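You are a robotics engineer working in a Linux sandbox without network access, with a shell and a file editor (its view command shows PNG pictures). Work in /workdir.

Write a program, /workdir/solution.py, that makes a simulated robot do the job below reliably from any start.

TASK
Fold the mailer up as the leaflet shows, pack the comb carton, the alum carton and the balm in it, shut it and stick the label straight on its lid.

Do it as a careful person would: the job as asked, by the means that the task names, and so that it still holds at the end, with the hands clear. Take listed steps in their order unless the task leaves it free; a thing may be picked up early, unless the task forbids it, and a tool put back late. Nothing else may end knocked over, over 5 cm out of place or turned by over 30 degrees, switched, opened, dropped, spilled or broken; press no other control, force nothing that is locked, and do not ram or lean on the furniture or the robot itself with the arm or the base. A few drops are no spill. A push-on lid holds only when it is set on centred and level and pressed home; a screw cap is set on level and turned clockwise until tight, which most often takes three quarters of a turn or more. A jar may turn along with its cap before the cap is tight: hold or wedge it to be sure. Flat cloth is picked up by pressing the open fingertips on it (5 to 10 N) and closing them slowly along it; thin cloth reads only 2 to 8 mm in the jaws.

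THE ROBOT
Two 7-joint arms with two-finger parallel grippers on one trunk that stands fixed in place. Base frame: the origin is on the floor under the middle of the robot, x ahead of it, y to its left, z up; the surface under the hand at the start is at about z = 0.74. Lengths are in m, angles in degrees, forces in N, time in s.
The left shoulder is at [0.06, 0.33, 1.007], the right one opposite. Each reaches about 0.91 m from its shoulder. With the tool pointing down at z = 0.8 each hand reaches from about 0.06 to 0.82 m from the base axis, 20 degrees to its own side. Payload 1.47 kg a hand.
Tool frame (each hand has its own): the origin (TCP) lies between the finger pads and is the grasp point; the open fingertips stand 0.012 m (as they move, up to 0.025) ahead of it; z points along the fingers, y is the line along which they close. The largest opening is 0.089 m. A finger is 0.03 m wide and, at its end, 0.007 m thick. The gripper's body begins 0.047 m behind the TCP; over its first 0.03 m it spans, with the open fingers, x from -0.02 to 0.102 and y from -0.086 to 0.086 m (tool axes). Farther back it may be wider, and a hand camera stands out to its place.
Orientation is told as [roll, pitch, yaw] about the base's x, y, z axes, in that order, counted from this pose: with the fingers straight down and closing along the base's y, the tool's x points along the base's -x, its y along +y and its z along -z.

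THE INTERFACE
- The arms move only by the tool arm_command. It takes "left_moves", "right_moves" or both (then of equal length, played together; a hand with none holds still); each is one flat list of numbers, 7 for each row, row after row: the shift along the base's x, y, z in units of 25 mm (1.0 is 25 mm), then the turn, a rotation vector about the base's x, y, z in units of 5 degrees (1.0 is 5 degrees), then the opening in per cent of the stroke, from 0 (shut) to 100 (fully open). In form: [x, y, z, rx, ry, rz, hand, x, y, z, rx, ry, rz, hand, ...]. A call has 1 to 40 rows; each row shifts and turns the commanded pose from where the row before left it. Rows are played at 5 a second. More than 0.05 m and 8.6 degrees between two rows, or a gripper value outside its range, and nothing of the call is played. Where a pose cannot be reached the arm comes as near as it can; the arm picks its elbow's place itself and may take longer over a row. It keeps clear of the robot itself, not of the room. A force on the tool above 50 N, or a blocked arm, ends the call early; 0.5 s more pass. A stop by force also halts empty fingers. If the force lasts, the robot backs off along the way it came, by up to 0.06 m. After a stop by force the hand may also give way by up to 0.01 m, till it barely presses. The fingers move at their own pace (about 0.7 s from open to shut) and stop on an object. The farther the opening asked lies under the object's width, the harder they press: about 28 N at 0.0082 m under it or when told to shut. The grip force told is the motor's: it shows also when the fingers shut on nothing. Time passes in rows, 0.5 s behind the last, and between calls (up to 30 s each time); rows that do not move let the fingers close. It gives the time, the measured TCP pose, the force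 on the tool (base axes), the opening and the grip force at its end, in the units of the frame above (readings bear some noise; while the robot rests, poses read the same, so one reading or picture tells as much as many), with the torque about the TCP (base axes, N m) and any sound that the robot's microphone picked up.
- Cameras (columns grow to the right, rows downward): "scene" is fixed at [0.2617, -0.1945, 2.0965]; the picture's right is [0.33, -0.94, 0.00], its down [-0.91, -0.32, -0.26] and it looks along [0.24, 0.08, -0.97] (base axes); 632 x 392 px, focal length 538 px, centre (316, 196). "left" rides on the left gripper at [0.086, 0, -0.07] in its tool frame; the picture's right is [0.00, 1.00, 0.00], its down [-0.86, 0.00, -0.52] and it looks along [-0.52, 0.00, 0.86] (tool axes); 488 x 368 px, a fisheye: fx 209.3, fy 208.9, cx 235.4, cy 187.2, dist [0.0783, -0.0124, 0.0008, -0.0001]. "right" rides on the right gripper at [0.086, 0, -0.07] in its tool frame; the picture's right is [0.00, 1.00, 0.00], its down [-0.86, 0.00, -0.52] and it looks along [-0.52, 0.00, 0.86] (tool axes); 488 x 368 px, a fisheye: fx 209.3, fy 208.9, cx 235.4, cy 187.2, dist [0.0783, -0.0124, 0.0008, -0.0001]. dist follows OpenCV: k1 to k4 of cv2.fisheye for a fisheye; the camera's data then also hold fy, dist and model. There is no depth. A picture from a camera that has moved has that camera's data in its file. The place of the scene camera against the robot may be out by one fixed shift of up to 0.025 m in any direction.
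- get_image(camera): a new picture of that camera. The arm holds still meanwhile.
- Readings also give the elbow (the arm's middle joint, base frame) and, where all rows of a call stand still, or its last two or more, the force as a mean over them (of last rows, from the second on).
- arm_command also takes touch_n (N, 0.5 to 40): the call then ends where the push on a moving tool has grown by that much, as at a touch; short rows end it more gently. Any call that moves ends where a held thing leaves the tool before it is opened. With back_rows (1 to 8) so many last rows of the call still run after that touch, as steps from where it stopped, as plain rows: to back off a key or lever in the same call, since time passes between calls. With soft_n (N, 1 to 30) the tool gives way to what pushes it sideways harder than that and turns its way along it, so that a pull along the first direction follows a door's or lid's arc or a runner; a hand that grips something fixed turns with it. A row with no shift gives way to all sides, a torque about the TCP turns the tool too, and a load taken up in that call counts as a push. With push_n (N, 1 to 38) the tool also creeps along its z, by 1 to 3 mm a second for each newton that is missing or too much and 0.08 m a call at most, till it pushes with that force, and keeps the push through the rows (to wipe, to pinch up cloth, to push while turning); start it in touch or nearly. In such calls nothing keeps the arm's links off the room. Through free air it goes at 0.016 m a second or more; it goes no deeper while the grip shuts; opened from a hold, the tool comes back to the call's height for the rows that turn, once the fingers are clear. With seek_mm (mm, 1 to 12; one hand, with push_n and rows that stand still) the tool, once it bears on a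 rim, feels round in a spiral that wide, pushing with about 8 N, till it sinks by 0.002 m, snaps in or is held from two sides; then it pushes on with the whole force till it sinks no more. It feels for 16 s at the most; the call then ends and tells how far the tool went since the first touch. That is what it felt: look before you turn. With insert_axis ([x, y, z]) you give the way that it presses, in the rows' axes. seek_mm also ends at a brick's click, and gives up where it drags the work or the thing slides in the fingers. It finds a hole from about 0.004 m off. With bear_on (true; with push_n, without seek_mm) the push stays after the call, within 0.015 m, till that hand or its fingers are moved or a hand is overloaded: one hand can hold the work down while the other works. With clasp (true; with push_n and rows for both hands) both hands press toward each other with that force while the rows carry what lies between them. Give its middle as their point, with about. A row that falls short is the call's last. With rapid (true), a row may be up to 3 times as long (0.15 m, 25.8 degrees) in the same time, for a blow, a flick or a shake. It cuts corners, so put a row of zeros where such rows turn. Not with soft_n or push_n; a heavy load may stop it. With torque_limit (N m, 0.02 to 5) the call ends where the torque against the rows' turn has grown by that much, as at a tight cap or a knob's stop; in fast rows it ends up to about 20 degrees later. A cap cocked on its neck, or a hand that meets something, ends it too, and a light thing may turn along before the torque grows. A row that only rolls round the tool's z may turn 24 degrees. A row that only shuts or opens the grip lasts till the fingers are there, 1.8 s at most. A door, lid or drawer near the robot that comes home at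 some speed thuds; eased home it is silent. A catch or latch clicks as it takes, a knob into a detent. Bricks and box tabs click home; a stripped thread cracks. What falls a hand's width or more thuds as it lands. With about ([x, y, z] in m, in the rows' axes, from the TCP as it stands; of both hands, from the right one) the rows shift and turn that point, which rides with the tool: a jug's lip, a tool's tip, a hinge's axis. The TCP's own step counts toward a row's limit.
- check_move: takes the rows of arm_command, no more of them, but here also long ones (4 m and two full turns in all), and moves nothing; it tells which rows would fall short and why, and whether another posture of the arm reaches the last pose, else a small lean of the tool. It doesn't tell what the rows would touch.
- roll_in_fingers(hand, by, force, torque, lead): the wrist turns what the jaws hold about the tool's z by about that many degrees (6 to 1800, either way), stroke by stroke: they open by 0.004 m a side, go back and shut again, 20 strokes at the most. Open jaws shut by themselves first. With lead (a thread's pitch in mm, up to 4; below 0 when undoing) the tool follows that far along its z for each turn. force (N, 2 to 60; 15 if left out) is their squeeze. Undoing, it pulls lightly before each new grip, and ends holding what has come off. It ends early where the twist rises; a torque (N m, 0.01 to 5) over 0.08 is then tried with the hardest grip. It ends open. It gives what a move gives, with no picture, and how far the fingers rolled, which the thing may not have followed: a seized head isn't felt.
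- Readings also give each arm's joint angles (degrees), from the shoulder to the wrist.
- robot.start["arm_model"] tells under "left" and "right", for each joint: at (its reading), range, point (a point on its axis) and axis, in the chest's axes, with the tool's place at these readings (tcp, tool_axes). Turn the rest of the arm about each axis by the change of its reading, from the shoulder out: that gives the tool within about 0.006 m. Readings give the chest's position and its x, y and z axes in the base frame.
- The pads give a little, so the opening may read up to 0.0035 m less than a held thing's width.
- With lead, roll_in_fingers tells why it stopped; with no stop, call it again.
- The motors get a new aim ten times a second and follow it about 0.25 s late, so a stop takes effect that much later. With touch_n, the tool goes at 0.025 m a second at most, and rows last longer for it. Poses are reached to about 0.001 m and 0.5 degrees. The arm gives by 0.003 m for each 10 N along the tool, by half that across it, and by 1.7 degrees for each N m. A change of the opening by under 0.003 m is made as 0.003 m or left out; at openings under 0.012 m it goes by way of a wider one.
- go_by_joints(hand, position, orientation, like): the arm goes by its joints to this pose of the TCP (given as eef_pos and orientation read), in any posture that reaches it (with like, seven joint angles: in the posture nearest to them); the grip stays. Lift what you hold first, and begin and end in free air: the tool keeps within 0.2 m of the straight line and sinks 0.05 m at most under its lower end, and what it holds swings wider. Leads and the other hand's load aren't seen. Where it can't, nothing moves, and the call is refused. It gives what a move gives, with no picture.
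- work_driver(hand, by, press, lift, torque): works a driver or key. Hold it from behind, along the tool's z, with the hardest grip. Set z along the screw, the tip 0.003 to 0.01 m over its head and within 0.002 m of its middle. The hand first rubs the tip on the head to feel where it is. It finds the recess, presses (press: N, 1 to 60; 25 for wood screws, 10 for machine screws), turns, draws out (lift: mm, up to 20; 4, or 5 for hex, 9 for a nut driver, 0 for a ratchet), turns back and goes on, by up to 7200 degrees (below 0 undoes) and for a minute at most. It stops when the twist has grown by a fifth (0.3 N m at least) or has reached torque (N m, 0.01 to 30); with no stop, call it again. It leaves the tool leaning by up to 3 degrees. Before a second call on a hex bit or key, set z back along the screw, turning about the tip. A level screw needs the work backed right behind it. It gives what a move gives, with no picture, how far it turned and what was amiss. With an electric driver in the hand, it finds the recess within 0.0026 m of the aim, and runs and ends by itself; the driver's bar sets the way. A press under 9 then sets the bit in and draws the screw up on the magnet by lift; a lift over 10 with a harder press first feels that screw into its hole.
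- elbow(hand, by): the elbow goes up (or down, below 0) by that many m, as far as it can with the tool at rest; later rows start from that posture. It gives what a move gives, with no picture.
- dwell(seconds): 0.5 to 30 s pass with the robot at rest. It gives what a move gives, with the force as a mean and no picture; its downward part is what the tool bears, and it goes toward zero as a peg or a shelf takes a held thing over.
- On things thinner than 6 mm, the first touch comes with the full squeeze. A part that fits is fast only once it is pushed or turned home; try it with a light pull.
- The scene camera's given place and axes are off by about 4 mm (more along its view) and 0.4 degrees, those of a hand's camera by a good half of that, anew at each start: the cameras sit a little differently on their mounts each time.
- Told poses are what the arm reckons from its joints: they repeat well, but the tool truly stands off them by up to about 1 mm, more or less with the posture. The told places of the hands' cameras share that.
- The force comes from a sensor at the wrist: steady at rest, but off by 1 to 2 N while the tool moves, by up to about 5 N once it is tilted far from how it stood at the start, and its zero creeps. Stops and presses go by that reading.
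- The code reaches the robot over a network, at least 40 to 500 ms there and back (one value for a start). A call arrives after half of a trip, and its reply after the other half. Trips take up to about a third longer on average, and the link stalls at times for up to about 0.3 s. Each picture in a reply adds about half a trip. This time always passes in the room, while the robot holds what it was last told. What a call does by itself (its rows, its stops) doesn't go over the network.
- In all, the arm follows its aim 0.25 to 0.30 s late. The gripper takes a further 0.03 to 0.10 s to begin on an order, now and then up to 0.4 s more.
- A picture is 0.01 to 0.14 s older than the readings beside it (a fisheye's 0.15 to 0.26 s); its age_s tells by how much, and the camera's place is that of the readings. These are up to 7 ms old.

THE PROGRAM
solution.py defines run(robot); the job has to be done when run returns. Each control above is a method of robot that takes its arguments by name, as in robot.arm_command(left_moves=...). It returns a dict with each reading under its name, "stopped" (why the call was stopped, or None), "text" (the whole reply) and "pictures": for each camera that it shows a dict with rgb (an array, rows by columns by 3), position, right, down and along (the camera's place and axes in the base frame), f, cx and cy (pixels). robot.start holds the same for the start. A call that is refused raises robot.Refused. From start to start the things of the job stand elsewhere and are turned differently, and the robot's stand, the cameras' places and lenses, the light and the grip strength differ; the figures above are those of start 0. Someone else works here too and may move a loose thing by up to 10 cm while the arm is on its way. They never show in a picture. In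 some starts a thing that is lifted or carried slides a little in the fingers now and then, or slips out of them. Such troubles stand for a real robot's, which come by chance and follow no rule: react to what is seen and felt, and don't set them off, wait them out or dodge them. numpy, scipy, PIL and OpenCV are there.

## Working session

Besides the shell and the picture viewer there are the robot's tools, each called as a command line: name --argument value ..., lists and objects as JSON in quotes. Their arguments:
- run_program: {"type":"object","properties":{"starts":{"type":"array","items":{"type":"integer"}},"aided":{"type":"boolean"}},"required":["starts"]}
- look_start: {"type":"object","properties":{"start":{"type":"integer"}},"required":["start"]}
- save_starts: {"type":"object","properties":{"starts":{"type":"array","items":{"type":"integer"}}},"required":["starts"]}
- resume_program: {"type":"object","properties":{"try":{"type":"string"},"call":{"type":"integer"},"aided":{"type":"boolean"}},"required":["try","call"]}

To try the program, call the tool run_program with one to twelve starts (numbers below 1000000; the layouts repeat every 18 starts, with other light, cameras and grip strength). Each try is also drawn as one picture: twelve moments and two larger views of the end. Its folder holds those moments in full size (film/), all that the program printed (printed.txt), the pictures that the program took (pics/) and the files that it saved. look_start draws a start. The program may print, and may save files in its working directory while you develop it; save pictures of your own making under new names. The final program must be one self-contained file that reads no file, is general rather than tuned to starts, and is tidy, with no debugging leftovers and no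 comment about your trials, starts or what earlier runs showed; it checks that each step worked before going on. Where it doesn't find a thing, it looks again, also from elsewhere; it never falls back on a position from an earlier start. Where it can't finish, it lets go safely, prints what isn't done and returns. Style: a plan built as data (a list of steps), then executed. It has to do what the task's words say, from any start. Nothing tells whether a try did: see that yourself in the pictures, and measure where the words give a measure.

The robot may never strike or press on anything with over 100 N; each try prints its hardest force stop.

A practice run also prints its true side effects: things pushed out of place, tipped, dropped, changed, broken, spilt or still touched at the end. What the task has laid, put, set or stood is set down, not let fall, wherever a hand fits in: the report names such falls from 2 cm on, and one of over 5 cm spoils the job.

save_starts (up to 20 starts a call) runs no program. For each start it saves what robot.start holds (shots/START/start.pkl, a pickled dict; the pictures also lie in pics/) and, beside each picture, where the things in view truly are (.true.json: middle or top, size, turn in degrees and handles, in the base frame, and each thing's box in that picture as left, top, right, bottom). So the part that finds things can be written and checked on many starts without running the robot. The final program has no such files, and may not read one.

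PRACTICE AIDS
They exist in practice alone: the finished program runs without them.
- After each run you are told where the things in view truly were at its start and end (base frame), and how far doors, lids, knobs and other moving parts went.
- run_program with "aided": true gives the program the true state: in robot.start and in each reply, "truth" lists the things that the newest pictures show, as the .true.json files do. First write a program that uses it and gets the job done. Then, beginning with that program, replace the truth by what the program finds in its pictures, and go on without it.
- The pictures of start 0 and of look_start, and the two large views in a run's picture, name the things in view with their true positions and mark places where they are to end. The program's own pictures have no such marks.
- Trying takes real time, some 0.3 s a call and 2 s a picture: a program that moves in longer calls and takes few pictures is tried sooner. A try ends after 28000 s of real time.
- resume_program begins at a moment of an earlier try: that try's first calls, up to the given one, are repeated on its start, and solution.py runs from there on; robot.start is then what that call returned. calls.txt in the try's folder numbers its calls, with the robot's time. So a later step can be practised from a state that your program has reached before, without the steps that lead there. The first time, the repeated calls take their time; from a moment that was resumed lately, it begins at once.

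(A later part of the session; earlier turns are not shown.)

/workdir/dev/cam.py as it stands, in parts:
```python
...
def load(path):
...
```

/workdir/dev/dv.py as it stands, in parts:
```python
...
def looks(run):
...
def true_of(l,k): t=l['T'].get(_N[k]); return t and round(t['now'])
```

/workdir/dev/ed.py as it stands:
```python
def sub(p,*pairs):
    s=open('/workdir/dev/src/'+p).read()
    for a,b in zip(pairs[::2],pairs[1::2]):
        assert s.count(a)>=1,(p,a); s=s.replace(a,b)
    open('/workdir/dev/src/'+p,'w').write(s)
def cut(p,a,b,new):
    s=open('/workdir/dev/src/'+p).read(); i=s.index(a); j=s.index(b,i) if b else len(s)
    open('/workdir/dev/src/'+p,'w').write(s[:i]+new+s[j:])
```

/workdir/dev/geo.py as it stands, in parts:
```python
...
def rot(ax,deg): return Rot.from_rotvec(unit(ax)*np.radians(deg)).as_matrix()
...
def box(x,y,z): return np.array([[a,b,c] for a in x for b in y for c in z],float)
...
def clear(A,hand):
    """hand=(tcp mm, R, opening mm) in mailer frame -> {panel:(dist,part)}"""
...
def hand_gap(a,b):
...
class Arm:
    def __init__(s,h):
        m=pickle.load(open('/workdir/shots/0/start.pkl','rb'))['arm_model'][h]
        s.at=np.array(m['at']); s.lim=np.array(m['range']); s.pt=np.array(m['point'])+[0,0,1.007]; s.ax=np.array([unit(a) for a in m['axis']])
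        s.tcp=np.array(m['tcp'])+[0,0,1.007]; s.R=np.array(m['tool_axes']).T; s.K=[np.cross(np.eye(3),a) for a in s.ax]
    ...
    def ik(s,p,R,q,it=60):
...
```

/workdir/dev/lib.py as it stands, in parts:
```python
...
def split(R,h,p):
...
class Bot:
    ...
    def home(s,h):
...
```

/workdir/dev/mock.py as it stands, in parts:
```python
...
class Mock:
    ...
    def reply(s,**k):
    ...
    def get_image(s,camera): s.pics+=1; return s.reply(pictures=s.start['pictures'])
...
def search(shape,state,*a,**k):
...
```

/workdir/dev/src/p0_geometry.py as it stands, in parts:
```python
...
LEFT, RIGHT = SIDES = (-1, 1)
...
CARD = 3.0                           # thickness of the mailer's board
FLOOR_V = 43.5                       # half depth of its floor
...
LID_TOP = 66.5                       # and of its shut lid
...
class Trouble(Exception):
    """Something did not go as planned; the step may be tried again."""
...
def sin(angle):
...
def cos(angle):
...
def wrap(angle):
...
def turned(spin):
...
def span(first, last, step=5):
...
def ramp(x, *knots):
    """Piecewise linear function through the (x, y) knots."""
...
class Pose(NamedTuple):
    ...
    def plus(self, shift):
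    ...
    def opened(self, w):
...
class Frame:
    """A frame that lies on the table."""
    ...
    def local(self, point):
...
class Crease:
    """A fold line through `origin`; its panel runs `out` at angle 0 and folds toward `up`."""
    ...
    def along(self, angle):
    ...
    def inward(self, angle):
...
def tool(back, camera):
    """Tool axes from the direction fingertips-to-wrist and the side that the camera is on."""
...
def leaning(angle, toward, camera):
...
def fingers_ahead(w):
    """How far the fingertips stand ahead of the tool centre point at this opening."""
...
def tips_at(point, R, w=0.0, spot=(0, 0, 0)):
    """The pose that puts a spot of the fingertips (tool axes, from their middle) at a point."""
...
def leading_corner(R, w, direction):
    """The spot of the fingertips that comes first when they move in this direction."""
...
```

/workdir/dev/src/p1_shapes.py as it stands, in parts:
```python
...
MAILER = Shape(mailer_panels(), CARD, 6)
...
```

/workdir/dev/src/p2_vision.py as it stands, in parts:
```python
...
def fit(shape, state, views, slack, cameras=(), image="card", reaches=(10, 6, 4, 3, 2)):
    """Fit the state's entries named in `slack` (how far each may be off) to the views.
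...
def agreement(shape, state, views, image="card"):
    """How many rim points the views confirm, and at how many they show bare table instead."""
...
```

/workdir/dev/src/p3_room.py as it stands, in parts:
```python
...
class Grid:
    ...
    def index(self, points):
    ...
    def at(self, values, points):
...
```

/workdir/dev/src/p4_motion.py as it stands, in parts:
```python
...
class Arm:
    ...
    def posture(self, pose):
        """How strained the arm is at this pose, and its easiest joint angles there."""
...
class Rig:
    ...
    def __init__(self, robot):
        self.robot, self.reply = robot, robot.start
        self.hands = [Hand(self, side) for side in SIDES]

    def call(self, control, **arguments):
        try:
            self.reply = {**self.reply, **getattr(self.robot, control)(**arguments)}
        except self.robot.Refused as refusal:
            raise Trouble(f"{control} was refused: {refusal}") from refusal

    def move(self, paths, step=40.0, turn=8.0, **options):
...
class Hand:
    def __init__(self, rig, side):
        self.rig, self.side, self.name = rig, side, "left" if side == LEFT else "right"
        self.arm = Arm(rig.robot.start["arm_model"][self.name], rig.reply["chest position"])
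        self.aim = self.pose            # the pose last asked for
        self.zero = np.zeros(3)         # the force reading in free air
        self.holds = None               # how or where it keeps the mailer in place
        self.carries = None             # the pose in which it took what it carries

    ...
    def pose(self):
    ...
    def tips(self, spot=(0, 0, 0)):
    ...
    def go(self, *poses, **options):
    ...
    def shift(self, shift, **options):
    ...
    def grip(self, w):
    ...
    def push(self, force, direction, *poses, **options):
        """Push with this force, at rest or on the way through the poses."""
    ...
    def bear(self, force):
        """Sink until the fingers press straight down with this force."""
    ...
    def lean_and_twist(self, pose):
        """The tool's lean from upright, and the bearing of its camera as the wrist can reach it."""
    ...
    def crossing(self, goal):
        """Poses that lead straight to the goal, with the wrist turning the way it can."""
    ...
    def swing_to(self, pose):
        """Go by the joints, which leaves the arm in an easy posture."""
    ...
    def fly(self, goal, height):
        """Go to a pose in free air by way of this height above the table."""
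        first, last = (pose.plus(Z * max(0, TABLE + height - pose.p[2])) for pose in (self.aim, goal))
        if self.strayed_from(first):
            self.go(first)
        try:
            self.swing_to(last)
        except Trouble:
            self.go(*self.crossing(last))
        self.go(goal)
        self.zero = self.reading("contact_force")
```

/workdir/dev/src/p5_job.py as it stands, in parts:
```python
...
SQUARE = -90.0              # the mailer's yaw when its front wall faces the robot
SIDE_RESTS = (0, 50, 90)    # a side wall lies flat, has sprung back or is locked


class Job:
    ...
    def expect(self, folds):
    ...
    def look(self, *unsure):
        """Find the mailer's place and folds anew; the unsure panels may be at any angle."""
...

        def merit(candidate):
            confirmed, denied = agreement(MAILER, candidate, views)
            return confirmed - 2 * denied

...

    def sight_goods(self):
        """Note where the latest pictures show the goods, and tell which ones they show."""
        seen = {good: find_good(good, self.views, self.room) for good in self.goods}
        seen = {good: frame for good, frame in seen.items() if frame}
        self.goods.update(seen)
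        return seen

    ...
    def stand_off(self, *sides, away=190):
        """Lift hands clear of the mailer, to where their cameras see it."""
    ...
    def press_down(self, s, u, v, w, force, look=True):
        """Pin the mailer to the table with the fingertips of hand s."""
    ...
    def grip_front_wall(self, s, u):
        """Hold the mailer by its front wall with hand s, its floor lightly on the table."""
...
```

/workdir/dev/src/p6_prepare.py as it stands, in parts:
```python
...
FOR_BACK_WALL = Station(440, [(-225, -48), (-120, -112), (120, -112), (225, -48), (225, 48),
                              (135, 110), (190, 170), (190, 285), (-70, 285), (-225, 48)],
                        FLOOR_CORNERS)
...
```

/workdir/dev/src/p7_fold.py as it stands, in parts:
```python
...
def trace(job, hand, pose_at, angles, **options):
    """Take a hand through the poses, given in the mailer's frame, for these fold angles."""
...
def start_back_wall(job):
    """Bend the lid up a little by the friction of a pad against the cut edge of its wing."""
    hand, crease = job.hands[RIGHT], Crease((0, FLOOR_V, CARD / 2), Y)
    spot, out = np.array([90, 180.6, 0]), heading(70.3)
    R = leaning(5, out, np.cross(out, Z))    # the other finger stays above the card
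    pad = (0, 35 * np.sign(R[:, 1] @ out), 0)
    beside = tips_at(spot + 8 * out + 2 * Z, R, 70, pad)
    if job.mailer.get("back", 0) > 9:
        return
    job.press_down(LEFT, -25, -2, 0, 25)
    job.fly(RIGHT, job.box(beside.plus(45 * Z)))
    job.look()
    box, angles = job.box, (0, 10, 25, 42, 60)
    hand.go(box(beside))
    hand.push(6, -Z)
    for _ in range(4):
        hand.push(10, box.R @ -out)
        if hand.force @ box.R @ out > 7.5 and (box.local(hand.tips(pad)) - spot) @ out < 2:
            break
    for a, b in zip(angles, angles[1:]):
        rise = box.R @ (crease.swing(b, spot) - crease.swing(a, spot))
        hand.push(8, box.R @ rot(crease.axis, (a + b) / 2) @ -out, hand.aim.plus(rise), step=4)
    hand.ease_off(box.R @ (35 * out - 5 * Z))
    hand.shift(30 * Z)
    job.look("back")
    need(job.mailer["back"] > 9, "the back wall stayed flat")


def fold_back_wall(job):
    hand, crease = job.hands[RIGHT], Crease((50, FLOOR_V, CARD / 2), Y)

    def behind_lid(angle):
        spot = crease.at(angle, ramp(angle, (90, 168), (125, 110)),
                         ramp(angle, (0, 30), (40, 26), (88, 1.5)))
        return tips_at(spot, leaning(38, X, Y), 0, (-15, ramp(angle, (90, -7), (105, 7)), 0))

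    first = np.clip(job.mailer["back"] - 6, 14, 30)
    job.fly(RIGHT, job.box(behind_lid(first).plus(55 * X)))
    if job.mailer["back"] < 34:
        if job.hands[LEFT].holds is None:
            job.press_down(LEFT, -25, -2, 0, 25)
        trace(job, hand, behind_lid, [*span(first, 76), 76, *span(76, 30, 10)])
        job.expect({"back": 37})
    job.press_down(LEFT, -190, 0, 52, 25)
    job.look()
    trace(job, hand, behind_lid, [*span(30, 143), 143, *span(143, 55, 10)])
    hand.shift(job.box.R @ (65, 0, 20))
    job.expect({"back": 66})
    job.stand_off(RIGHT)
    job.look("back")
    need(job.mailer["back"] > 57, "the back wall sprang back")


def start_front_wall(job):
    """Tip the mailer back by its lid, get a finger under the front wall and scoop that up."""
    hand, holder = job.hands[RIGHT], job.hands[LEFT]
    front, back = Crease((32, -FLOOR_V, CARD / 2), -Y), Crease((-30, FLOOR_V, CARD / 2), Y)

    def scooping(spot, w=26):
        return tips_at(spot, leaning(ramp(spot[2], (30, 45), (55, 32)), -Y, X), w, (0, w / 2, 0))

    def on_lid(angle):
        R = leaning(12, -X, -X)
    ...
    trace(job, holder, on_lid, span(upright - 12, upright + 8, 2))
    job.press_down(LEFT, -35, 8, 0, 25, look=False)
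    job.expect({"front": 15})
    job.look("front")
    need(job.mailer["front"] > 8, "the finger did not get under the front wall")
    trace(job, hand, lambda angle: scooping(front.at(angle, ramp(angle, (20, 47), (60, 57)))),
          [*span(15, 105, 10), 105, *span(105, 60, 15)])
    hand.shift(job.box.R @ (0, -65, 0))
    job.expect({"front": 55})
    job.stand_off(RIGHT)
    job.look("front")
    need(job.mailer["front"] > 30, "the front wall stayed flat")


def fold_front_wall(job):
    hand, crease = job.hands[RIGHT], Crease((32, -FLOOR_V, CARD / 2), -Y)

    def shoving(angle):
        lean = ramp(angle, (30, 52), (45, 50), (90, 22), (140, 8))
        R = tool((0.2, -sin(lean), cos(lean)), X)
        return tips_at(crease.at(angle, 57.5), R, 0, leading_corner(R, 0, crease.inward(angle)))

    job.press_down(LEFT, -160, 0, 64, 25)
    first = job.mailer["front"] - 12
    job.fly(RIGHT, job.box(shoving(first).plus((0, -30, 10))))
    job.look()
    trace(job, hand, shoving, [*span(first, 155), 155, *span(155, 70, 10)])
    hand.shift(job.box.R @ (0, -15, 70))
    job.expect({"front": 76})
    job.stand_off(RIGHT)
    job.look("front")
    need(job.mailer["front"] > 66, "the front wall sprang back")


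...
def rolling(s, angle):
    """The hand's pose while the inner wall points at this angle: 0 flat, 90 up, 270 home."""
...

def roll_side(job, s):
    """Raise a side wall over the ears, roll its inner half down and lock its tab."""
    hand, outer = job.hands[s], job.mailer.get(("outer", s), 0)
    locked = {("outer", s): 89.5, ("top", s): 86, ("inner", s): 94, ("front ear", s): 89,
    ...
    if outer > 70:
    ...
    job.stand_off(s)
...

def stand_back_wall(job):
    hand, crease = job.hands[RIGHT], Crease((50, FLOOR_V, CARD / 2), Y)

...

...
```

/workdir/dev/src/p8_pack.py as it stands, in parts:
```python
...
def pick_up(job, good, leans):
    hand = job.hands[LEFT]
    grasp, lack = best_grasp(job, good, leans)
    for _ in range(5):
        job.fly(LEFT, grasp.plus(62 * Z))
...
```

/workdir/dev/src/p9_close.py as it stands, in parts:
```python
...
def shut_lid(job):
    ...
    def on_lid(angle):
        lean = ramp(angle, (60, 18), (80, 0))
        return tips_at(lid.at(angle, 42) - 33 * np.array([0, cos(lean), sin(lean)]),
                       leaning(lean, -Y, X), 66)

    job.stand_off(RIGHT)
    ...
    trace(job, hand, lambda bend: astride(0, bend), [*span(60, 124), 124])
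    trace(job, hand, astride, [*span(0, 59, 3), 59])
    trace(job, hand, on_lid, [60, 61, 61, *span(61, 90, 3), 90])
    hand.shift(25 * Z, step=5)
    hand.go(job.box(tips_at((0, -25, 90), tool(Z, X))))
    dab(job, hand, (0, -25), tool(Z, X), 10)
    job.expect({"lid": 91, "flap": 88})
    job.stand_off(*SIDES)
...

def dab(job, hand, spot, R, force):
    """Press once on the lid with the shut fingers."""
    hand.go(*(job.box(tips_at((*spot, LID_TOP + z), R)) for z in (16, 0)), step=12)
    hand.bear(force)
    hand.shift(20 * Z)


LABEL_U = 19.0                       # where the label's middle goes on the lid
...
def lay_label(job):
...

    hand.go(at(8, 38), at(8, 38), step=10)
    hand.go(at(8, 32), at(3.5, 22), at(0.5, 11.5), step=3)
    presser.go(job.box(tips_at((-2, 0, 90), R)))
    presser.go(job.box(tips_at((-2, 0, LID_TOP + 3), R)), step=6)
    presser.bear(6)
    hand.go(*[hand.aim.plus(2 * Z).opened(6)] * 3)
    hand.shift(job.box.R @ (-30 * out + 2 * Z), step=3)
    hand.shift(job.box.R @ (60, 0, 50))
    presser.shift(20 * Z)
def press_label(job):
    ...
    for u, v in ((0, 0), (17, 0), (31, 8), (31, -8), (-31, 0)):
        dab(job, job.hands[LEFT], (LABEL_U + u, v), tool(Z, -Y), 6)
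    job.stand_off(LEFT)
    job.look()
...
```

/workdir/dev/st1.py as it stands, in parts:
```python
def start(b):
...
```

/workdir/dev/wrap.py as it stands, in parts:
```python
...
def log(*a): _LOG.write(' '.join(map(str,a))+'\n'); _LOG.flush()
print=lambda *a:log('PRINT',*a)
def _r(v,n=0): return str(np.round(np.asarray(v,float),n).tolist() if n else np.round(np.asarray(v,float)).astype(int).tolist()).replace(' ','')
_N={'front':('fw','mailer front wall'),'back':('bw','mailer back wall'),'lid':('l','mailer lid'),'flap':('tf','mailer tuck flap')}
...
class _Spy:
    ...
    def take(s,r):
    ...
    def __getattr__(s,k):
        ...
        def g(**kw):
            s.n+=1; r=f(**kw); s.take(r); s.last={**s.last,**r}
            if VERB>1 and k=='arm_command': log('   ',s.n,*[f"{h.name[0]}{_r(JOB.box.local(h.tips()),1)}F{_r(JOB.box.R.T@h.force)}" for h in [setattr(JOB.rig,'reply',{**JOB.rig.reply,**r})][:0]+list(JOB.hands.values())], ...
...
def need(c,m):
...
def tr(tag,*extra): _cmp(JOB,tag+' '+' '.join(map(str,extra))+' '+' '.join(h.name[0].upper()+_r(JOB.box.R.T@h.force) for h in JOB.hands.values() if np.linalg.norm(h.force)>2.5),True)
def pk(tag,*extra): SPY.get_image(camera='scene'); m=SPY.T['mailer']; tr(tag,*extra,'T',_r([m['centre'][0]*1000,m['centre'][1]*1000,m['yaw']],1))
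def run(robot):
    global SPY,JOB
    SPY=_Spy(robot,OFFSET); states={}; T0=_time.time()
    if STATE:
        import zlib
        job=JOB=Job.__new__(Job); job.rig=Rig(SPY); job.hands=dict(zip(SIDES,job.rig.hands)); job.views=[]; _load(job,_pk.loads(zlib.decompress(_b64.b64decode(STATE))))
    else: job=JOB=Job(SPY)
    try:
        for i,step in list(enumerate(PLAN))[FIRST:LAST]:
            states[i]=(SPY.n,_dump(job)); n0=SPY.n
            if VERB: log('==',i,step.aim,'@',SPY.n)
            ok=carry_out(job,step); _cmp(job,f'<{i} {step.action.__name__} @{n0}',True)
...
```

View /tmp/a.png

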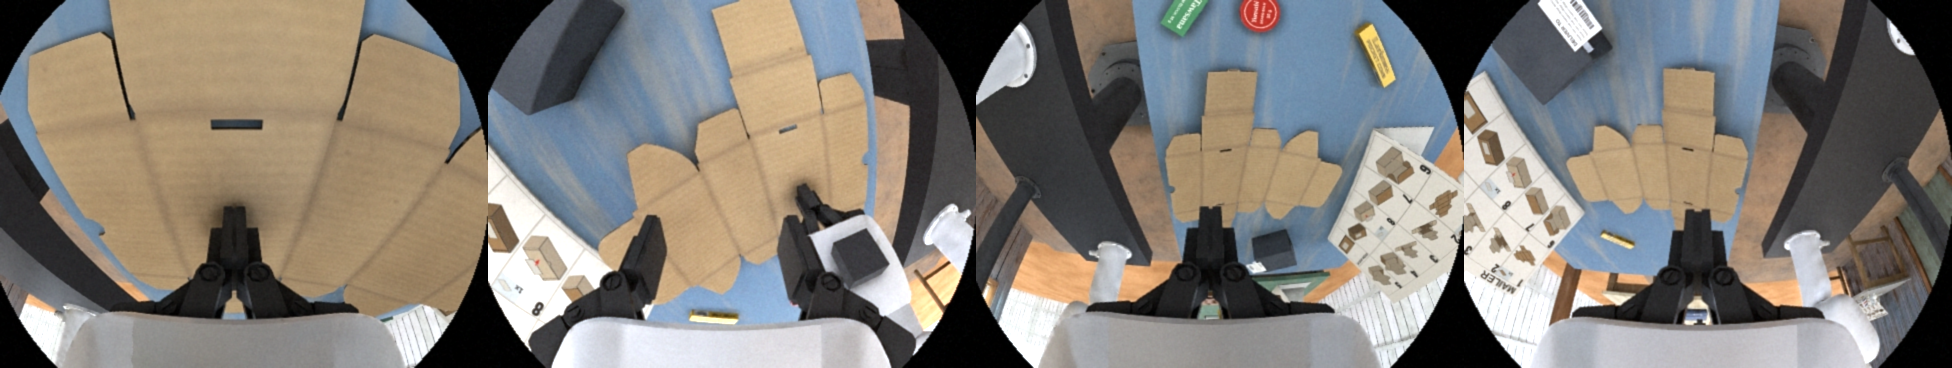

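```bash
cd /workdir/dev; rm -rf old/src_ctx8; cp -r src old/src_ctx8; cat > s/e.py <<'E'
from ed import *
sub('p4_motion.py',
'''        self.hands = [Hand(self, side) for side in SIDES]
''','''        self.hands = [Hand(self, side) for side in SIDES]
        self.clicks = 0    # how many have been heard
''',
'''            self.reply = {**self.reply, **getattr(self.robot, control)(**arguments)}
        except self.robot.Refused as refusal:
            raise Trouble(f"{control} was refused: {refusal}") from refusal
''','''            reply = getattr(self.robot, control)(**arguments)
        except self.robot.Refused as refusal:
            raise Trouble(f"{control} was refused: {refusal}") from refusal
        self.reply = {**self.reply, **reply}
        self.clicks += "click" in str(reply.get("heard"))
''',
'''        try:
            self.swing_to(last)
        except Trouble:
            self.go(*self.crossing(last))
''','''        try:
            self.swing_to(last)
        except Trouble:    # from an upright tool, the wrist can bend any way
            self.go(*self.crossing(last._replace(R=turned(-self.lean_and_twist(last)[0]) @ last.R)))
            try:
                self.swing_to(last)
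            except Trouble:
                self.go(last)
''')
sub('p6_prepare.py','(135, 110), (190, 170), (190, 285)','(135, 110), (200, 170), (200, 285)')
sub('p7_fold.py',
'''        hand.push(8, box.R @ rot(crease.axis, (a + b) / 2) @ -out, hand.aim.plus(rise), step=4)
''','''        hand.push(5, box.R @ rot(crease.axis, (a + b) / 2) @ -out, hand.aim.plus(rise), step=4)
        pk('lift')
''')
cut('p7_fold.py','def fold_back_wall','def start_front_wall','''def fold_back_wall(job):
    """Raise the lid by its flap, then push near its foot, so that its own crease is spared."""
    hand, crease = job.hands[RIGHT], Crease((0, FLOOR_V, CARD / 2), Y)

    def behind_lid(angle):
        R = rot(X, -ramp(angle, (36, 0), (60, 46), (108, 0))) @ leaning(38, X, Y)
        spot = crease.at(angle, ramp(angle, (60, 168), (76, 88)), ramp(angle, (0, 30), (40, 26), (58, 1.5)))
        return tips_at(spot + ramp(angle, (60, 50), (76, 22)) * X, R, 0,
                       (-15, ramp(angle, (95, -7), (115, 7)), 0))

    first = np.clip(job.mailer["back"] - 6, 14, 30)
    job.fly(RIGHT, job.box(behind_lid(first).plus(42 * X)))
    if job.mailer["back"] < 32:
        if job.hands[LEFT].holds is None:
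            job.press_down(LEFT, -25, -2, 0, 25)
        trace(job, hand, behind_lid, span(first, 60))
        pk('60')
        trace(job, hand, behind_lid, [*span(60, 76), 76])
        pk('76')
        trace(job, hand, behind_lid, [*span(76, 30, 10)])
        job.expect({"back": 37})
    job.press_down(LEFT, -190, 0, 64, 28)
    job.look()
    trace(job, hand, behind_lid, [*span(30, 143), 143])
    pk('143')
    trace(job, hand, behind_lid, [*span(143, 55, 10)])
    hand.shift(job.box.R @ (65, 0, 20))
    job.expect({"back": 64})
    job.stand_off(RIGHT)
    job.look("back")
    need(job.mailer["back"] > 55, "the back wall sprang back")


''')
sub('p7_fold.py','job.expect({"front": 55})','job.expect({"front": 42})','job.expect({"front": 76})','job.expect({"front": 72})',
'R = tool((0.2, -sin(lean), cos(lean)), X)','R = tool((-0.1, -sin(lean), cos(lean)), X)',
'''    first = job.mailer["front"] - 12
    job.fly(RIGHT, job.box(shoving(first).plus((0, -30, 10))))
''','''    job.fly(RIGHT, job.box(shoving(30).plus((0, -30, 10))))
''','span(first, 155)','span(30, 155)','need(job.mailer["front"] > 66','need(job.mailer["front"] > 62')
cut('p7_fold.py','def roll_side','def stand_back_wall','''def seat_tab(job, s, force):
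    """Pinch a rolled side wall together and press on its top; tell whether its tab clicked home."""
    hand, clicks = job.hands[s], job.rig.clicks
    for _ in range(3):    # the tab drags on the floor; rising fingers help it along
        hand.grip(0)
        hand.shift(4 * Z, step=1)
        pinched = hand.pose.w
        tr('pinched', pinched)
        hand.grip(pinched + 4)
        hand.shift(-9 * Z, step=3)
        if pinched < 12:
            break
    hand.go(*[hand.aim.opened(30)] * 2, hand.aim.opened(30).plus(60 * Z))
    need(pinched < 16, "the inner wall stuck on the floor")
    hand.go(*(job.box(tips_at((s * 80, -10, z), tool((0, -0.1, 1), Y))) for z in (85, 85, 70)))
    hand.bear(force)
    hand.shift(40 * Z)
    return job.rig.clicks > clicks


def roll_side(job, s):
    """Raise a side wall over the ears, roll its inner half down and lock its tab."""
    hand, outer = job.hands[s], job.mailer.get(("outer", s), 0)
    locked = {("outer", s): 89.5, ("top", s): 86, ("inner", s): 94, ("front ear", s): 89,
              ("back ear", s): 89, "front": 90}
    if outer > 70:
        return job.expect(locked)
    job.stand_off(s)
    job.grip_front_wall(-s, 38 if job.mailer.get(("outer", -s), 0) > 45 else 52)
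    (catch_side if outer > 28 else raise_side)(job, s)
    job.expect({("top", s): 55, ("inner", s): 50})
    for a, b, step in ((185, 245, 8), (245, 268, 3)):
        trace(job, hand, lambda angle: rolling(s, angle), [*span(a, b, step), b])
    astride = hand.aim.opened(34)
    for force in (12, 18, 24):
        if seat_tab(job, s, force):
            break
        pk('no click')
        hand.go(*[astride.plus(70 * Z)] * 3, astride)
    else:
        hand.shift(70 * Z)
    job.expect(locked)
    job.stand_off(s)
    job.look(("outer", s))
    need(job.mailer["outer", s] > 70, "the side wall did not lock")
    job.expect(locked)


''')
E
PYTHONPATH=. python s/e.py; cat > s/t.py <<'E'
from dv import *
import geo
lid = Crease((10, 42, 65.5), Z, -Y)
def astride(angle, bend=124):
    flap = Crease(lid.at(angle, 83.5, 0), lid.along(angle), lid.inward(angle))
    lean, normal = ramp(angle, (0, -18), (58, 18)), lid.inward(angle)
    across, w = np.array([0, cos(lean), sin(lean)]), 36 + ramp(bend, (90, 12), (122, 0))
    reach = 38 if bend <= 110 else min(40, (lid.at(angle, 0) - flap.at(bend, 0) - 36 * across) @ normal / (flap.along(bend) @ normal))
    f=flap.at(bend,reach); r=f+across*w
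    print(angle,'reach',round(reach,1),'front',f.round(1)[1:],'rear',r.round(1)[1:],'r',round((r-lid.origin)@lid.along(angle),1),'off',round((r-lid.origin)@normal,1),'end',flap.at(bend,61).round(1)[1:])
for a in (0,10,20,30,40,45,50,55,59,62): astride(a)
for s in (1,):
  p=rolling(s,268); print(p.p.round(1),p.w, (p.p+p.R[:,2]*fingers_ahead(p.w)).round(1))
E
./py s/t.py
```

```text
0 reach 38.5 front [  9.3 128.7] rear [ 43.5 117.6] r 52.1 off -1.5 end [ -9.4 116.1]
10 reach 37.5 front [ -0.5 122.8] rear [ 34.7 115.4] r 50.4 off -1.5 end [-17.4 106.4]
20 reach 36.3 front [ -9.1 115.4] rear [ 26.7 111.9] r 48.9 off -1.5 end [-23.6  95.5]
30 reach 35.0 front [-16.4 107. ] rear [ 19.5 107.4] r 47.5 off -1.5 end [-27.8  83.6]
40 reach 33.5 front [-22.4  97.7] rear [ 13.4 101.9] r 46.3 off -1.5 end [-29.9  71.2]
45 reach 32.7 front [-24.8  92.7] rear [10.7 98.9] r 45.8 off -1.5 end [-30.2  65. ]
50 reach 31.9 front [-26.8  87.6] rear [ 8.3 95.7] r 45.3 off -1.5 end [-29.8  58.7]
55 reach 31.0 front [-28.4  82.4] rear [ 6.1 92.4] r 44.8 off -1.5 end [-29.   52.4]
59 reach 30.0 front [-29.5  78.5] rear [ 4.7 89.6] r 44.4 off -1.5 end [-27.9  47.5]
62 reach 28.4 front [-30.2  76.3] rear [ 4.  87.4] r 43.8 off -1.5 end [-26.8  43.9]
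[ 80.5 -20.5  52.7] 14.937230480113016 [ 80.5 -15.6  28.1]
```

```bash
cd /workdir/dev; cat > s/e.py <<'E'
from ed import *
sub('p5_job.py',
'''SIDE_RESTS = (0, 50, 90)    # a side wall lies flat, has sprung back or is locked
''','''SIDE_RESTS = (0, 50, 90)    # a side wall lies flat, has sprung back or is locked
MISHAPS = {"back": {"lid": 58}, "lid": {"flap": 55}}    # what may be folded instead of a panel
''')
cut('p5_job.py','        def merit(candidate):','    def sight_goods','''        def merit(folds):
            confirmed, denied = agreement(MAILER, {**state, **folds}, views)
            surprise = sum(min(8, abs(angle - state.get(name, 0)) / 3) for name, angle in folds.items())
            return confirmed - 2 * denied - surprise

        for radius, turn, step in ((0, 0, 0), (24, 8, 3), (120, 30, 8), (240, 180, 14)):
            state, found = {**self.mailer, **self.folds}, {}
            if radius:
                state = search(MAILER, state, views, radius, turn, step)
            for name in unsure:
                angles = SIDE_RESTS if "outer" in name else (*range(-25, 91, 5), state.get(name, 0))
                options = [{name: angle} for angle in angles]
                options += [{**option, **MISHAPS[name]} for option in options if name in MISHAPS]
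                found.update(max(options, key=merit))
                state.update(found)
            state, _ = fit(MAILER, state, views, {**slack, **dict.fromkeys(found, 5)})
            confirmed, denied = agreement(MAILER, state, views)
            if confirmed > 30 + 4 * denied:
                self.mailer = state
                self.folds.update({name: state[name] for name in found})
                return
        raise Trouble("the mailer does not look as expected")

''')
sub('p9_close.py','''        lean = ramp(angle, (60, 18), (80, 0))
        return tips_at(lid.at(angle, 42) - 33 * np.array([0, cos(lean), sin(lean)]),
                       leaning(lean, -Y, X), 66)
''','''        lean, w = ramp(angle, (59, 18), (76, 0)), ramp(angle, (59, 36), (76, 66))
        return tips_at(lid.at(angle, 44) - w / 2 * np.array([0, cos(lean), sin(lean)]),
                       leaning(lean, -Y, X), w)
''','''    trace(job, hand, astride, [*span(0, 59, 3), 59])
    trace(job, hand, on_lid, [60, 61, 61, *span(61, 90, 3), 90])
''','''    pk('bent')
    trace(job, hand, astride, span(0, 42, 3))
    pk('42')
    trace(job, hand, astride, span(42, 59, 3))
    pk('59')
    trace(job, hand, on_lid, [*span(61, 90, 2.2), 90])
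''')
E
PYTHONPATH=. python s/e.py; cat > s/t.py <<'E'
from dv import *
class J(Job):
    def __init__(s): pass
    def photograph(s): return s.V
for d in sorted(glob.glob('/workdir/runs/06[02]*')):
    r=d.split('/')[-1]; o=[]
    try: L=list(looks(r))
    except Exception as e: print(r,'x'); continue
    for l,V in L:
        if not({'back','lid'}&set(l['args'])): continue
        j=J(); j.V=V; j.mailer=dict(l['mailer']); j.folds=dict(l['folds']); t=time.time()
        try: j.look(*l['args']); e=[round(j.mailer.get(k,0)) for k in('back','lid','flap')]
        except Trouble: e='T'
        T=[true_of(l,k) for k in('back','lid','flap')]; old=[round(l['after'].get(k,0)) for k in('back','lid','flap')]
        if e!=old or any(a is not None and abs(a-b)>7 for a,b in zip(T,old)): o.append(f"{l['n']}:{T}{old}{e}".replace(' ','').replace('None','-'))
    print(r,*o[:7])
E
time ./py s/t.py
```

```text
060_start0
060_start11
060_start15
060_start2 361:[-,-,-][53,-1,0][50,1,0]
060_start3
060_start9
062_start18
062_start19
062_start21 195:[19,60,-][66,16,0][21,59,0] 235:[-,-,1][20,10,0][19,63,0] 272:[-,-,-1][80,9,0][79,10,0]
062_start22
062_start23
062_start24
062_start26 683:[-,48,50][91,91,88][91,46,53]
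062_start27
062_start29 214:[32,58,2][98,10,0][30,61,0] 253:[-,-,2][103,10,0][30,59,0] 287:[-,-,1][105,10,0][28,59,0] 290:[-,-,1][105,10,0][28,59,0] 328:[-,-,1][105,10,0][28,59,0] 331:[-,-,1][30,10,0][28,59,0] 365:[-,-,1][31,10,0][28,59,0]
062_start30 136:[32,58,-][76,4,0][32,59,0]
062_start33
062_start34 155:[30,61,2][86,15,0][27,64,0] 210:[-,-,1][27,15,0][25,62,0] 243:[-,-,1][26,15,0][25,62,0] 246:[-,-,1][27,15,0][25,62,0] 281:[-,-,1][27,15,0][24,62,0] 284:[-,-,1][26,15,0][24,62,0] 317:[-,-,1][25,15,0][24,61,0]
real	7m29.555s
user	7m16.797s
sys	0m9.963s
```

```bash
cd /workdir/dev; cat > s/e.py <<'E'
from ed import *
sub('p9_close.py','''    hand.go(at(8, 38), at(8, 38), step=10)
    hand.go(at(8, 32), at(3.5, 22), at(0.5, 11.5), step=3)
    presser.go(job.box(tips_at((-2, 0, 90), R)))
    presser.go(job.box(tips_at((-2, 0, LID_TOP + 3), R)), step=6)
    presser.bear(6)
    hand.go(*[hand.aim.plus(2 * Z).opened(6)] * 3)
    hand.shift(job.box.R @ (-30 * out + 2 * Z), step=3)
''','''    presser.go(job.box(tips_at((-48, 0, 90), R)))
    press_lid(job, presser, (-48, 0), R, 8)
    hand.go(at(8, 38), at(8, 38), step=10)
    pk('over')
    hand.go(at(8, 32), at(3.5, 22), at(0.5, 11.5), step=3)
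    pk('laid')
    presser.shift(20 * Z)
    press_lid(job, presser, (-2, 0), R, 6)
    pk('pressed')
    hand.go(*[hand.aim.plus(2 * Z).opened(6)] * 3)
    hand.shift(job.box.R @ (-30 * out + 2 * Z), step=3)
    pk('freed')
''','''def dab(job, hand, spot, R, force):
    """Press once on the lid with the shut fingers."""
    hand.go(*(job.box(tips_at((*spot, LID_TOP + z), R)) for z in (16, 0)), step=12)
    hand.bear(force)
    hand.shift(20 * Z)
''','''def press_lid(job, hand, spot, R, force):
    """Press on a spot of the lid with the shut fingers."""
    hand.go(*(job.box(tips_at((*spot, LID_TOP + z), R)) for z in (18, 2)), step=10)
    hand.bear(force)
''','''    dab(job, hand, (0, -25), tool(Z, X), 10)
''','''    press_lid(job, hand, (0, -25), tool(Z, X), 10)
    hand.shift(20 * Z)
''','''        dab(job, job.hands[LEFT], (LABEL_U + u, v), tool(Z, -Y), 6)
''','''        press_lid(job, hand, (LABEL_U + u, v), tool(Z, -Y), 6)
        hand.shift(20 * Z)
''','''    job.stand_off(RIGHT)
    if job.box.local(job.hands[LEFT].tips())[2] > 120:''','''    hand = job.hands[LEFT]
    job.stand_off(RIGHT)
    if job.box.local(hand.tips())[2] > 120:''')
E
PYTHONPATH=. python s/e.py
python - <<'E'
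s=open('/workdir/dev/wrap.py').read()
a=s.index('def pk(tag'); b=s.index('def run(robot)')
s=s[:a]+'''def pk(tag,*extra):
    if not SPY.T: return
    for c in ('scene','left','right'):
        SPY.get_image(camera=c)
        if all(SPY.at.get(k,0)>SPY.n-3 for k in ('mailer','mailer back wall','mailer lid','mailer tuck flap')+(('label',) if 'label' in JOB.lifted else ())): break
    m=SPY.T['mailer']; B=Frame(m['centre'][0]*1000,m['centre'][1]*1000,m['yaw']); o=[]
    for k in ('back','lid','flap')+((('wing',-1),('wing',1)) if JOB.folds.get('flap') else ())+((('top',-1),('inner',-1),('top',1),('inner',1)) if 'click' in tag else ()):
        a,n=_N[k]
        if SPY.at.get(n,0)>SPY.n-3 and 'label' not in JOB.lifted: o.append(f"{a}={SPY.T[n]['now']:.0f}")
    if 'label' in JOB.lifted: t=SPY.T['label']; o.append(f"lab{_r(B.local(np.array(t['centre'])*1000))} {wrap(t['yaw']-m['yaw'])} tilt{t['tilt']}")
    log('  ',SPY.n,'PK',tag,*extra,*o,'off',_r([*JOB.box.local(B.origin)[:2],wrap(B.yaw-JOB.box.yaw)]),*([f"tilt{m['tilt']}"] if m['tilt']>1 else []),*(h.name[0].upper()+_r(JOB.box.R.T@h.force,1) for h in JOB.hands.values() if np.linalg.norm(h.force)>1.5))
'''+s[b:]
s=s.replace("s.n+=1; r=f(**kw); s.take(r)","""try: r=f(**kw)
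            except s.Refused as e: log('   refused',s.n,k,kw.get('hand'),str(e)[:130]); raise
            s.n+=1; s.take(r)""")
open('/workdir/dev/wrap.py','w').write(s)
E
cat > mock_extra.py <<'E'
import glob
_Room=G['Room']
def _room(*a):
    for d in sorted(glob.glob('/workdir/runs/0[6-9]*'),reverse=True):
        if int(d.split('start')[-1])%18==n and os.path.exists(d+'/dev.pkl'):
            S=pickle.load(open(d+'/dev.pkl','rb'))['states']
            if len(S)>1:
                r=S[max(S)][1]['room']; return G['_new'](_Room,{**{k:v.astype(float)*(2 if v.dtype==np.int8 else 1) for k,v in r.items()},'grid':G['Grid'](550,0,450,750,4)})
    return _Room(*a)
G['Room']=_room
E
./mk tries=2; (timeout 500 python mock.py 0 1 3 6 > /tmp/m1.txt 2>&1 &) ; timeout 500 python mock.py 11 4 8 15 > /tmp/m2.txt 2>&1; sleep 15; cat /tmp/m1.txt /tmp/m2.txt | cut -c1-900
```

```text
#0 calls 514 pics 143 rows 1658 stations [450,0] [540,0] [465,0] ; aside comb carton [560,302] ; aside alum carton [452,354] ; steer 1 1 to [450,0,-90] via [506,-60,-92] got [450,0,-90] ; steer -1 -1 to [540,0,-90] via [535,0,-90] got [540,0,-90] ; steer 1 1 to [465,0,-90] via [482,0,-90] got [465,0,-90] ; END 514 t 332 max err ; wall 19:29 19:30 cpu 61
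      fold_front_wall/trace/play r IK j7=63, fly/fly/play r IK j7=5, let_go/withdraw/play l hits front=3
#1 calls 510 pics 143 rows 1655 stations [320,0] [450,0] [420,5] ; aside alum carton [348,454] ; aside balm [472,274] ; steer -1 -1 to [320,0,-90] via [308,-18,-92] got [320,0,-90] ; steer -1 -1 to [450,0,-90] via [325,0,-90] got [450,0,-90] ; steer -1 -1 to [420,5,-90] via [435,2,-90] got [420,5,-90] ; END 510 t 331 max err ; wall 19:30 19:31 cpu 123
      fold_front_wall/trace/play r IK j7=24, let_go/withdraw/play l hits front=3, lay_label/take_label/play r feeder=0
#3 calls 517 pics 143 rows 1682 stations [310,50] [455,45] [405,75] ; aside alum carton [368,378] ; aside balm [460,354] ; steer -1 -1 to [310,50,270] via [356,108,113] got [310,50,-90] ; steer 1 -1 to [455,45,-90] via [382,48,-90] got [455,45,-90] ; steer 1 -1 to [405,75,-90] via [430,60,-90] got [405,75,-90] ; END 517 t 336 max err ; wall 19:31 19:32 cpu 194
      fold_front_wall/trace/play r IK j7=20, let_go/withdraw/play l hits front=3, pack/play l IK j7=5, fly/fly/play l IK j7=3, lay_label/take_label/play r IK j4=55
#6 calls 496 pics 142 rows 1642 stations [315,0] [450,0] [410,-5] ; aside balm [368,274] ; steer -1 -1 to [315,0,-90] via [314,-19,-100] got [315,0,-90] ; steer -1 -1 to [450,0,-90] via [322,0,-90] got [450,0,-90] ; steer -1 -1 to [410,-5,-90] via [430,-2,-90] got [410,-5,-90] ; END 496 t 328 max err ; wall 19:32 19:33 cpu 252
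      fold_front_wall/trace/play r IK j7=24, let_go/withdraw/play l hits front=3, lay_label/take_label/play r feeder=0
#11 calls 513 pics 143 rows 1695 stations [435,40] [480,25] [465,60] ; aside alum carton [372,334] ; aside balm [464,334] ; steer -1 -1 to [435,40,-90] via [443,62,-106] got [435,40,-90] ; steer -1 -1 to [480,25,-90] via [458,32,-90] got [480,25,-90] ; steer 1 1 to [465,60,-90] via [472,42,-90] got [465,60,-90] ; END 513 t 339 max err ; wall 19:29 19:30 cpu 65
      fly/fly/play r leaflet=150, fold_back_wall/trace/play r leaflet=150, fold_front_wall/trace/play r IK j7=34, let_go/withdraw/play l hits front=3, lay_label/take_label/play r feeder=0
#4 calls 519 pics 138 rows 1658 stations [440,0] [480,0] [465,10] ; aside comb carton [400,306] ; aside alum carton [580,246] ; aside balm [516,318] ; steer 1 -1 to [440,0,270] via [488,-6,221] got [440,0,-90] ; steer -1 -1 to [480,0,-90] via [460,0,-90] got [480,0,-90] ; END 519 t 332 max err ; wall 19:30 19:31 cpu 128
      fold_front_wall/trace/play r IK j7=37, let_go/withdraw/play l hits front=3, lay_label/take_label/play r feeder=0
#8 calls 516 pics 143 rows 1635 stations [300,80] [440,35] [405,80] ; aside comb carton [580,306] ; aside alum carton [404,362] ; steer 1 -1 to [300,80,-90] via [310,92,-100] got [300,80,-90] ; steer 1 -1 to [440,35,-90] via [370,58,-90] got [440,35,-90] ; steer 1 -1 to [405,80,-90] via [422,58,-90] got [405,80,-90] ; END 516 t 327 max err ; wall 19:31 19:32 cpu 178
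      fold_front_wall/trace/play r IK j7=15, let_go/withdraw/play l hits front=3, pack/play l IK j7=3
#15 calls 500 pics 142 rows 1647 stations [440,0] [490,0] [465,0] ; aside balm [424,274] ; steer 1 1 to [440,0,-90] via [493,-32,-108] got [440,0,-90] ; steer -1 -1 to [490,0,-90] via [445,0,-90] got [490,0,-90] ; steer 1 1 to [465,0,-90] via [478,0,-90] got [465,0,-90] ; END 500 t 329 max err ; wall 19:32 19:33 cpu 239
      fold_front_wall/trace/play r IK j7=41, let_go/withdraw/play l hits front=3
```

```bash
cd /workdir/dev; cat > s/t.py <<'E'
from dv import *
import geo
S=pickle.load(open('/workdir/shots/0/start.pkl','rb')); A=Arm(S['arm_model']['right'],S['chest position']); B=geo.Arm('right')
crease=Crease((32,-FLOOR_V,1.5),-Y)
def shoving(angle,side,cam):
    lean = ramp(angle, (30, 52), (45, 50), (90, 22), (140, 8)); R = tool((side, -sin(lean), cos(lean)), cam*X)
    return tips_at(crease.at(angle, 57.5), R, 0, leading_corner(R, 0, crease.inward(angle)))
h=tips_at((-160,0,3),leaning(12,-X,-X),64,(15,0,0))
for side,cam in ((0.2,1),(-0.1,1),(-0.1,-1),(0,-1)):
  print('side',side,'cam',cam,'gap',min(geo.hand_gap(shoving(a,side,cam),h)[0] for a in (30,60,90,120,155)),[{k:v for k,v in geo.clear({'fw':a,'bw':64},shoving(a,side,cam)).items() if v[0]<6 and k!='fw'} for a in (30,60,90,155)])
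  for box in ((462,0,-82),(456,37,-83),(560,0,-80),(520,70,-82)):
    F=Frame(*box); s,q=A.posture(F(shoving(30,side,cam).plus((0,-30,170)))); Q=[q]; worst=0
    for p in [shoving(30,side,cam).plus((0,-30,z)) for z in (130,90,50,10)]+[shoving(a,side,cam) for a in span(30,155)]:
        p=F(p); q,e=B.ik(p.p/1000,p.R,q,60); Q.append(q); worst=max(worst,e)
    print('   ',box,round(worst*1000),*(Q[i].round().astype(int).tolist() for i in (0,5,15,-1)))
E
./py s/t.py | sed 's/np.float64//g; s/, /,/g'
```

```text
side 0.2 cam 1 gap 95.6 [{},{},{},{}]
    (462,0,-82) 73 [57,-39,-10,168,-93,25,-157] [63,6,-12,158,-144,39,-92] [67,8,-34,142,-107,-2,-139] [-41,80,87,125,-89,69,-173]
    (456,37,-83) 58 [65,-31,-8,162,-90,31,-151] [64,10,-8,153,-134,39,-96] [59,9,-20,141,-90,3,-150] [-34,79,86,121,-89,69,-173]
    (560,0,-80) 0 [48,-10,6,161,52,-30,71] [44,35,-2,154,16,-61,103] [41,15,-2,142,22,-9,94] [38,30,-8,111,24,30,91]
    (520,70,-82) 0 [67,1,6,147,80,-39,58] [60,36,2,147,38,-56,100] [90,25,-36,132,64,-1,75] [76,39,-42,107,52,39,85]
side -0.1 cam 1 gap 90.7 [{},{},{},{}]
    (462,0,-82) 59 [73,-25,-4,156,-72,52,-157] [68,12,-6,150,-103,44,-117] [51,3,-8,146,-67,23,-172] [-32,78,89,120,-89,87,-173]
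    (456,37,-83) 47 [76,-16,-3,149,-69,55,-154] [72,16,-6,144,-95,45,-121] [49,7,0,141,-63,27,-171] [-25,78,88,115,-88,88,-173]
    (560,0,-80) 109 [53,-15,-6,149,-85,35,-160] [52,18,-6,139,-118,37,-119] [-10,20,45,131,-79,30,-173] [-26,78,85,101,-89,85,-173]
    (520,70,-82) 77 [67,-7,-4,140,-75,47,-157] [65,22,-6,133,-100,41,-125] [12,20,36,127,-70,35,-173] [-16,79,86,99,-89,87,-173]
side -0.1 cam -1 gap 35.7 [{},{},{},{}]
    (462,0,-82) 0 [73,-25,-4,156,-72,52,23] [67,11,-5,150,-103,44,63] [56,3,-13,146,-67,22,8] [44,19,-7,126,-13,32,-49]
    (456,37,-83) 0 [76,-16,-3,149,-69,55,26] [72,16,-5,144,-95,46,59] [59,7,-10,141,-61,26,8] [44,22,-2,122,-15,34,-43]
    (560,0,-80) 0 [53,-15,-6,148,-85,35,20] [51,18,-5,139,-118,37,61] [41,14,-8,133,-63,16,-6] [25,31,8,107,-20,39,-54]
    (520,70,-82) 0 [67,-7,-4,140,-75,47,23] [64,22,-6,133,-100,41,54] [50,16,-4,129,-57,25,0] [33,33,8,104,-20,42,-43]
side 0 cam -1 gap 33.3 [{},{},{},{}]
    (462,0,-82) 0 [69,-31,-6,161,-77,45,22] [64,9,-6,153,-115,41,70] [54,4,-14,147,-73,15,12] [40,19,-2,128,-7,27,-55]
    (456,37,-83) 0 [74,-22,-4,154,-75,48,26] [69,13,-5,148,-107,42,66] [57,7,-11,142,-67,18,12] [39,21,2,123,-10,29,-47]
    (560,0,-80) 0 [49,-18,-7,151,-93,26,23] [48,16,-6,141,-132,34,70] [40,15,-10,134,-64,9,-7] [19,31,13,108,-17,35,-57]
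    (520,70,-82) 0 [64,-11,-5,144,-81,39,25] [61,20,-6,136,-112,37,62] [48,17,-5,130,-60,18,1] [28,33,13,106,-18,37,-46]
```

```bash
cd /workdir/dev; cat > s/e.py <<'E'
from ed import *
sub('p7_fold.py','R = tool((-0.1, -sin(lean), cos(lean)), X)','R = tool((-0.1, -sin(lean), cos(lean)), -X)','job.press_down(LEFT, -160, 0, 64, 25)','job.press_down(LEFT, -168, 0, 64, 27)')
E
PYTHONPATH=. python s/e.py; ./mk tries=3; (timeout 500 python mock.py 7 13 > /tmp/m1.txt 2>&1 &) ; timeout 500 python mock.py 1 10 > /tmp/m2.txt 2>&1; sleep 10; cat /tmp/m1.txt /tmp/m2.txt | grep -v "^#" | cut -c1-400
```

```text
      let_go/withdraw/play l hits front=3
      let_go/withdraw/play l hits front=3
      let_go/withdraw/play l hits front=3, lay_label/take_label/play r feeder=0
      let_go/withdraw/play l hits front=3
```

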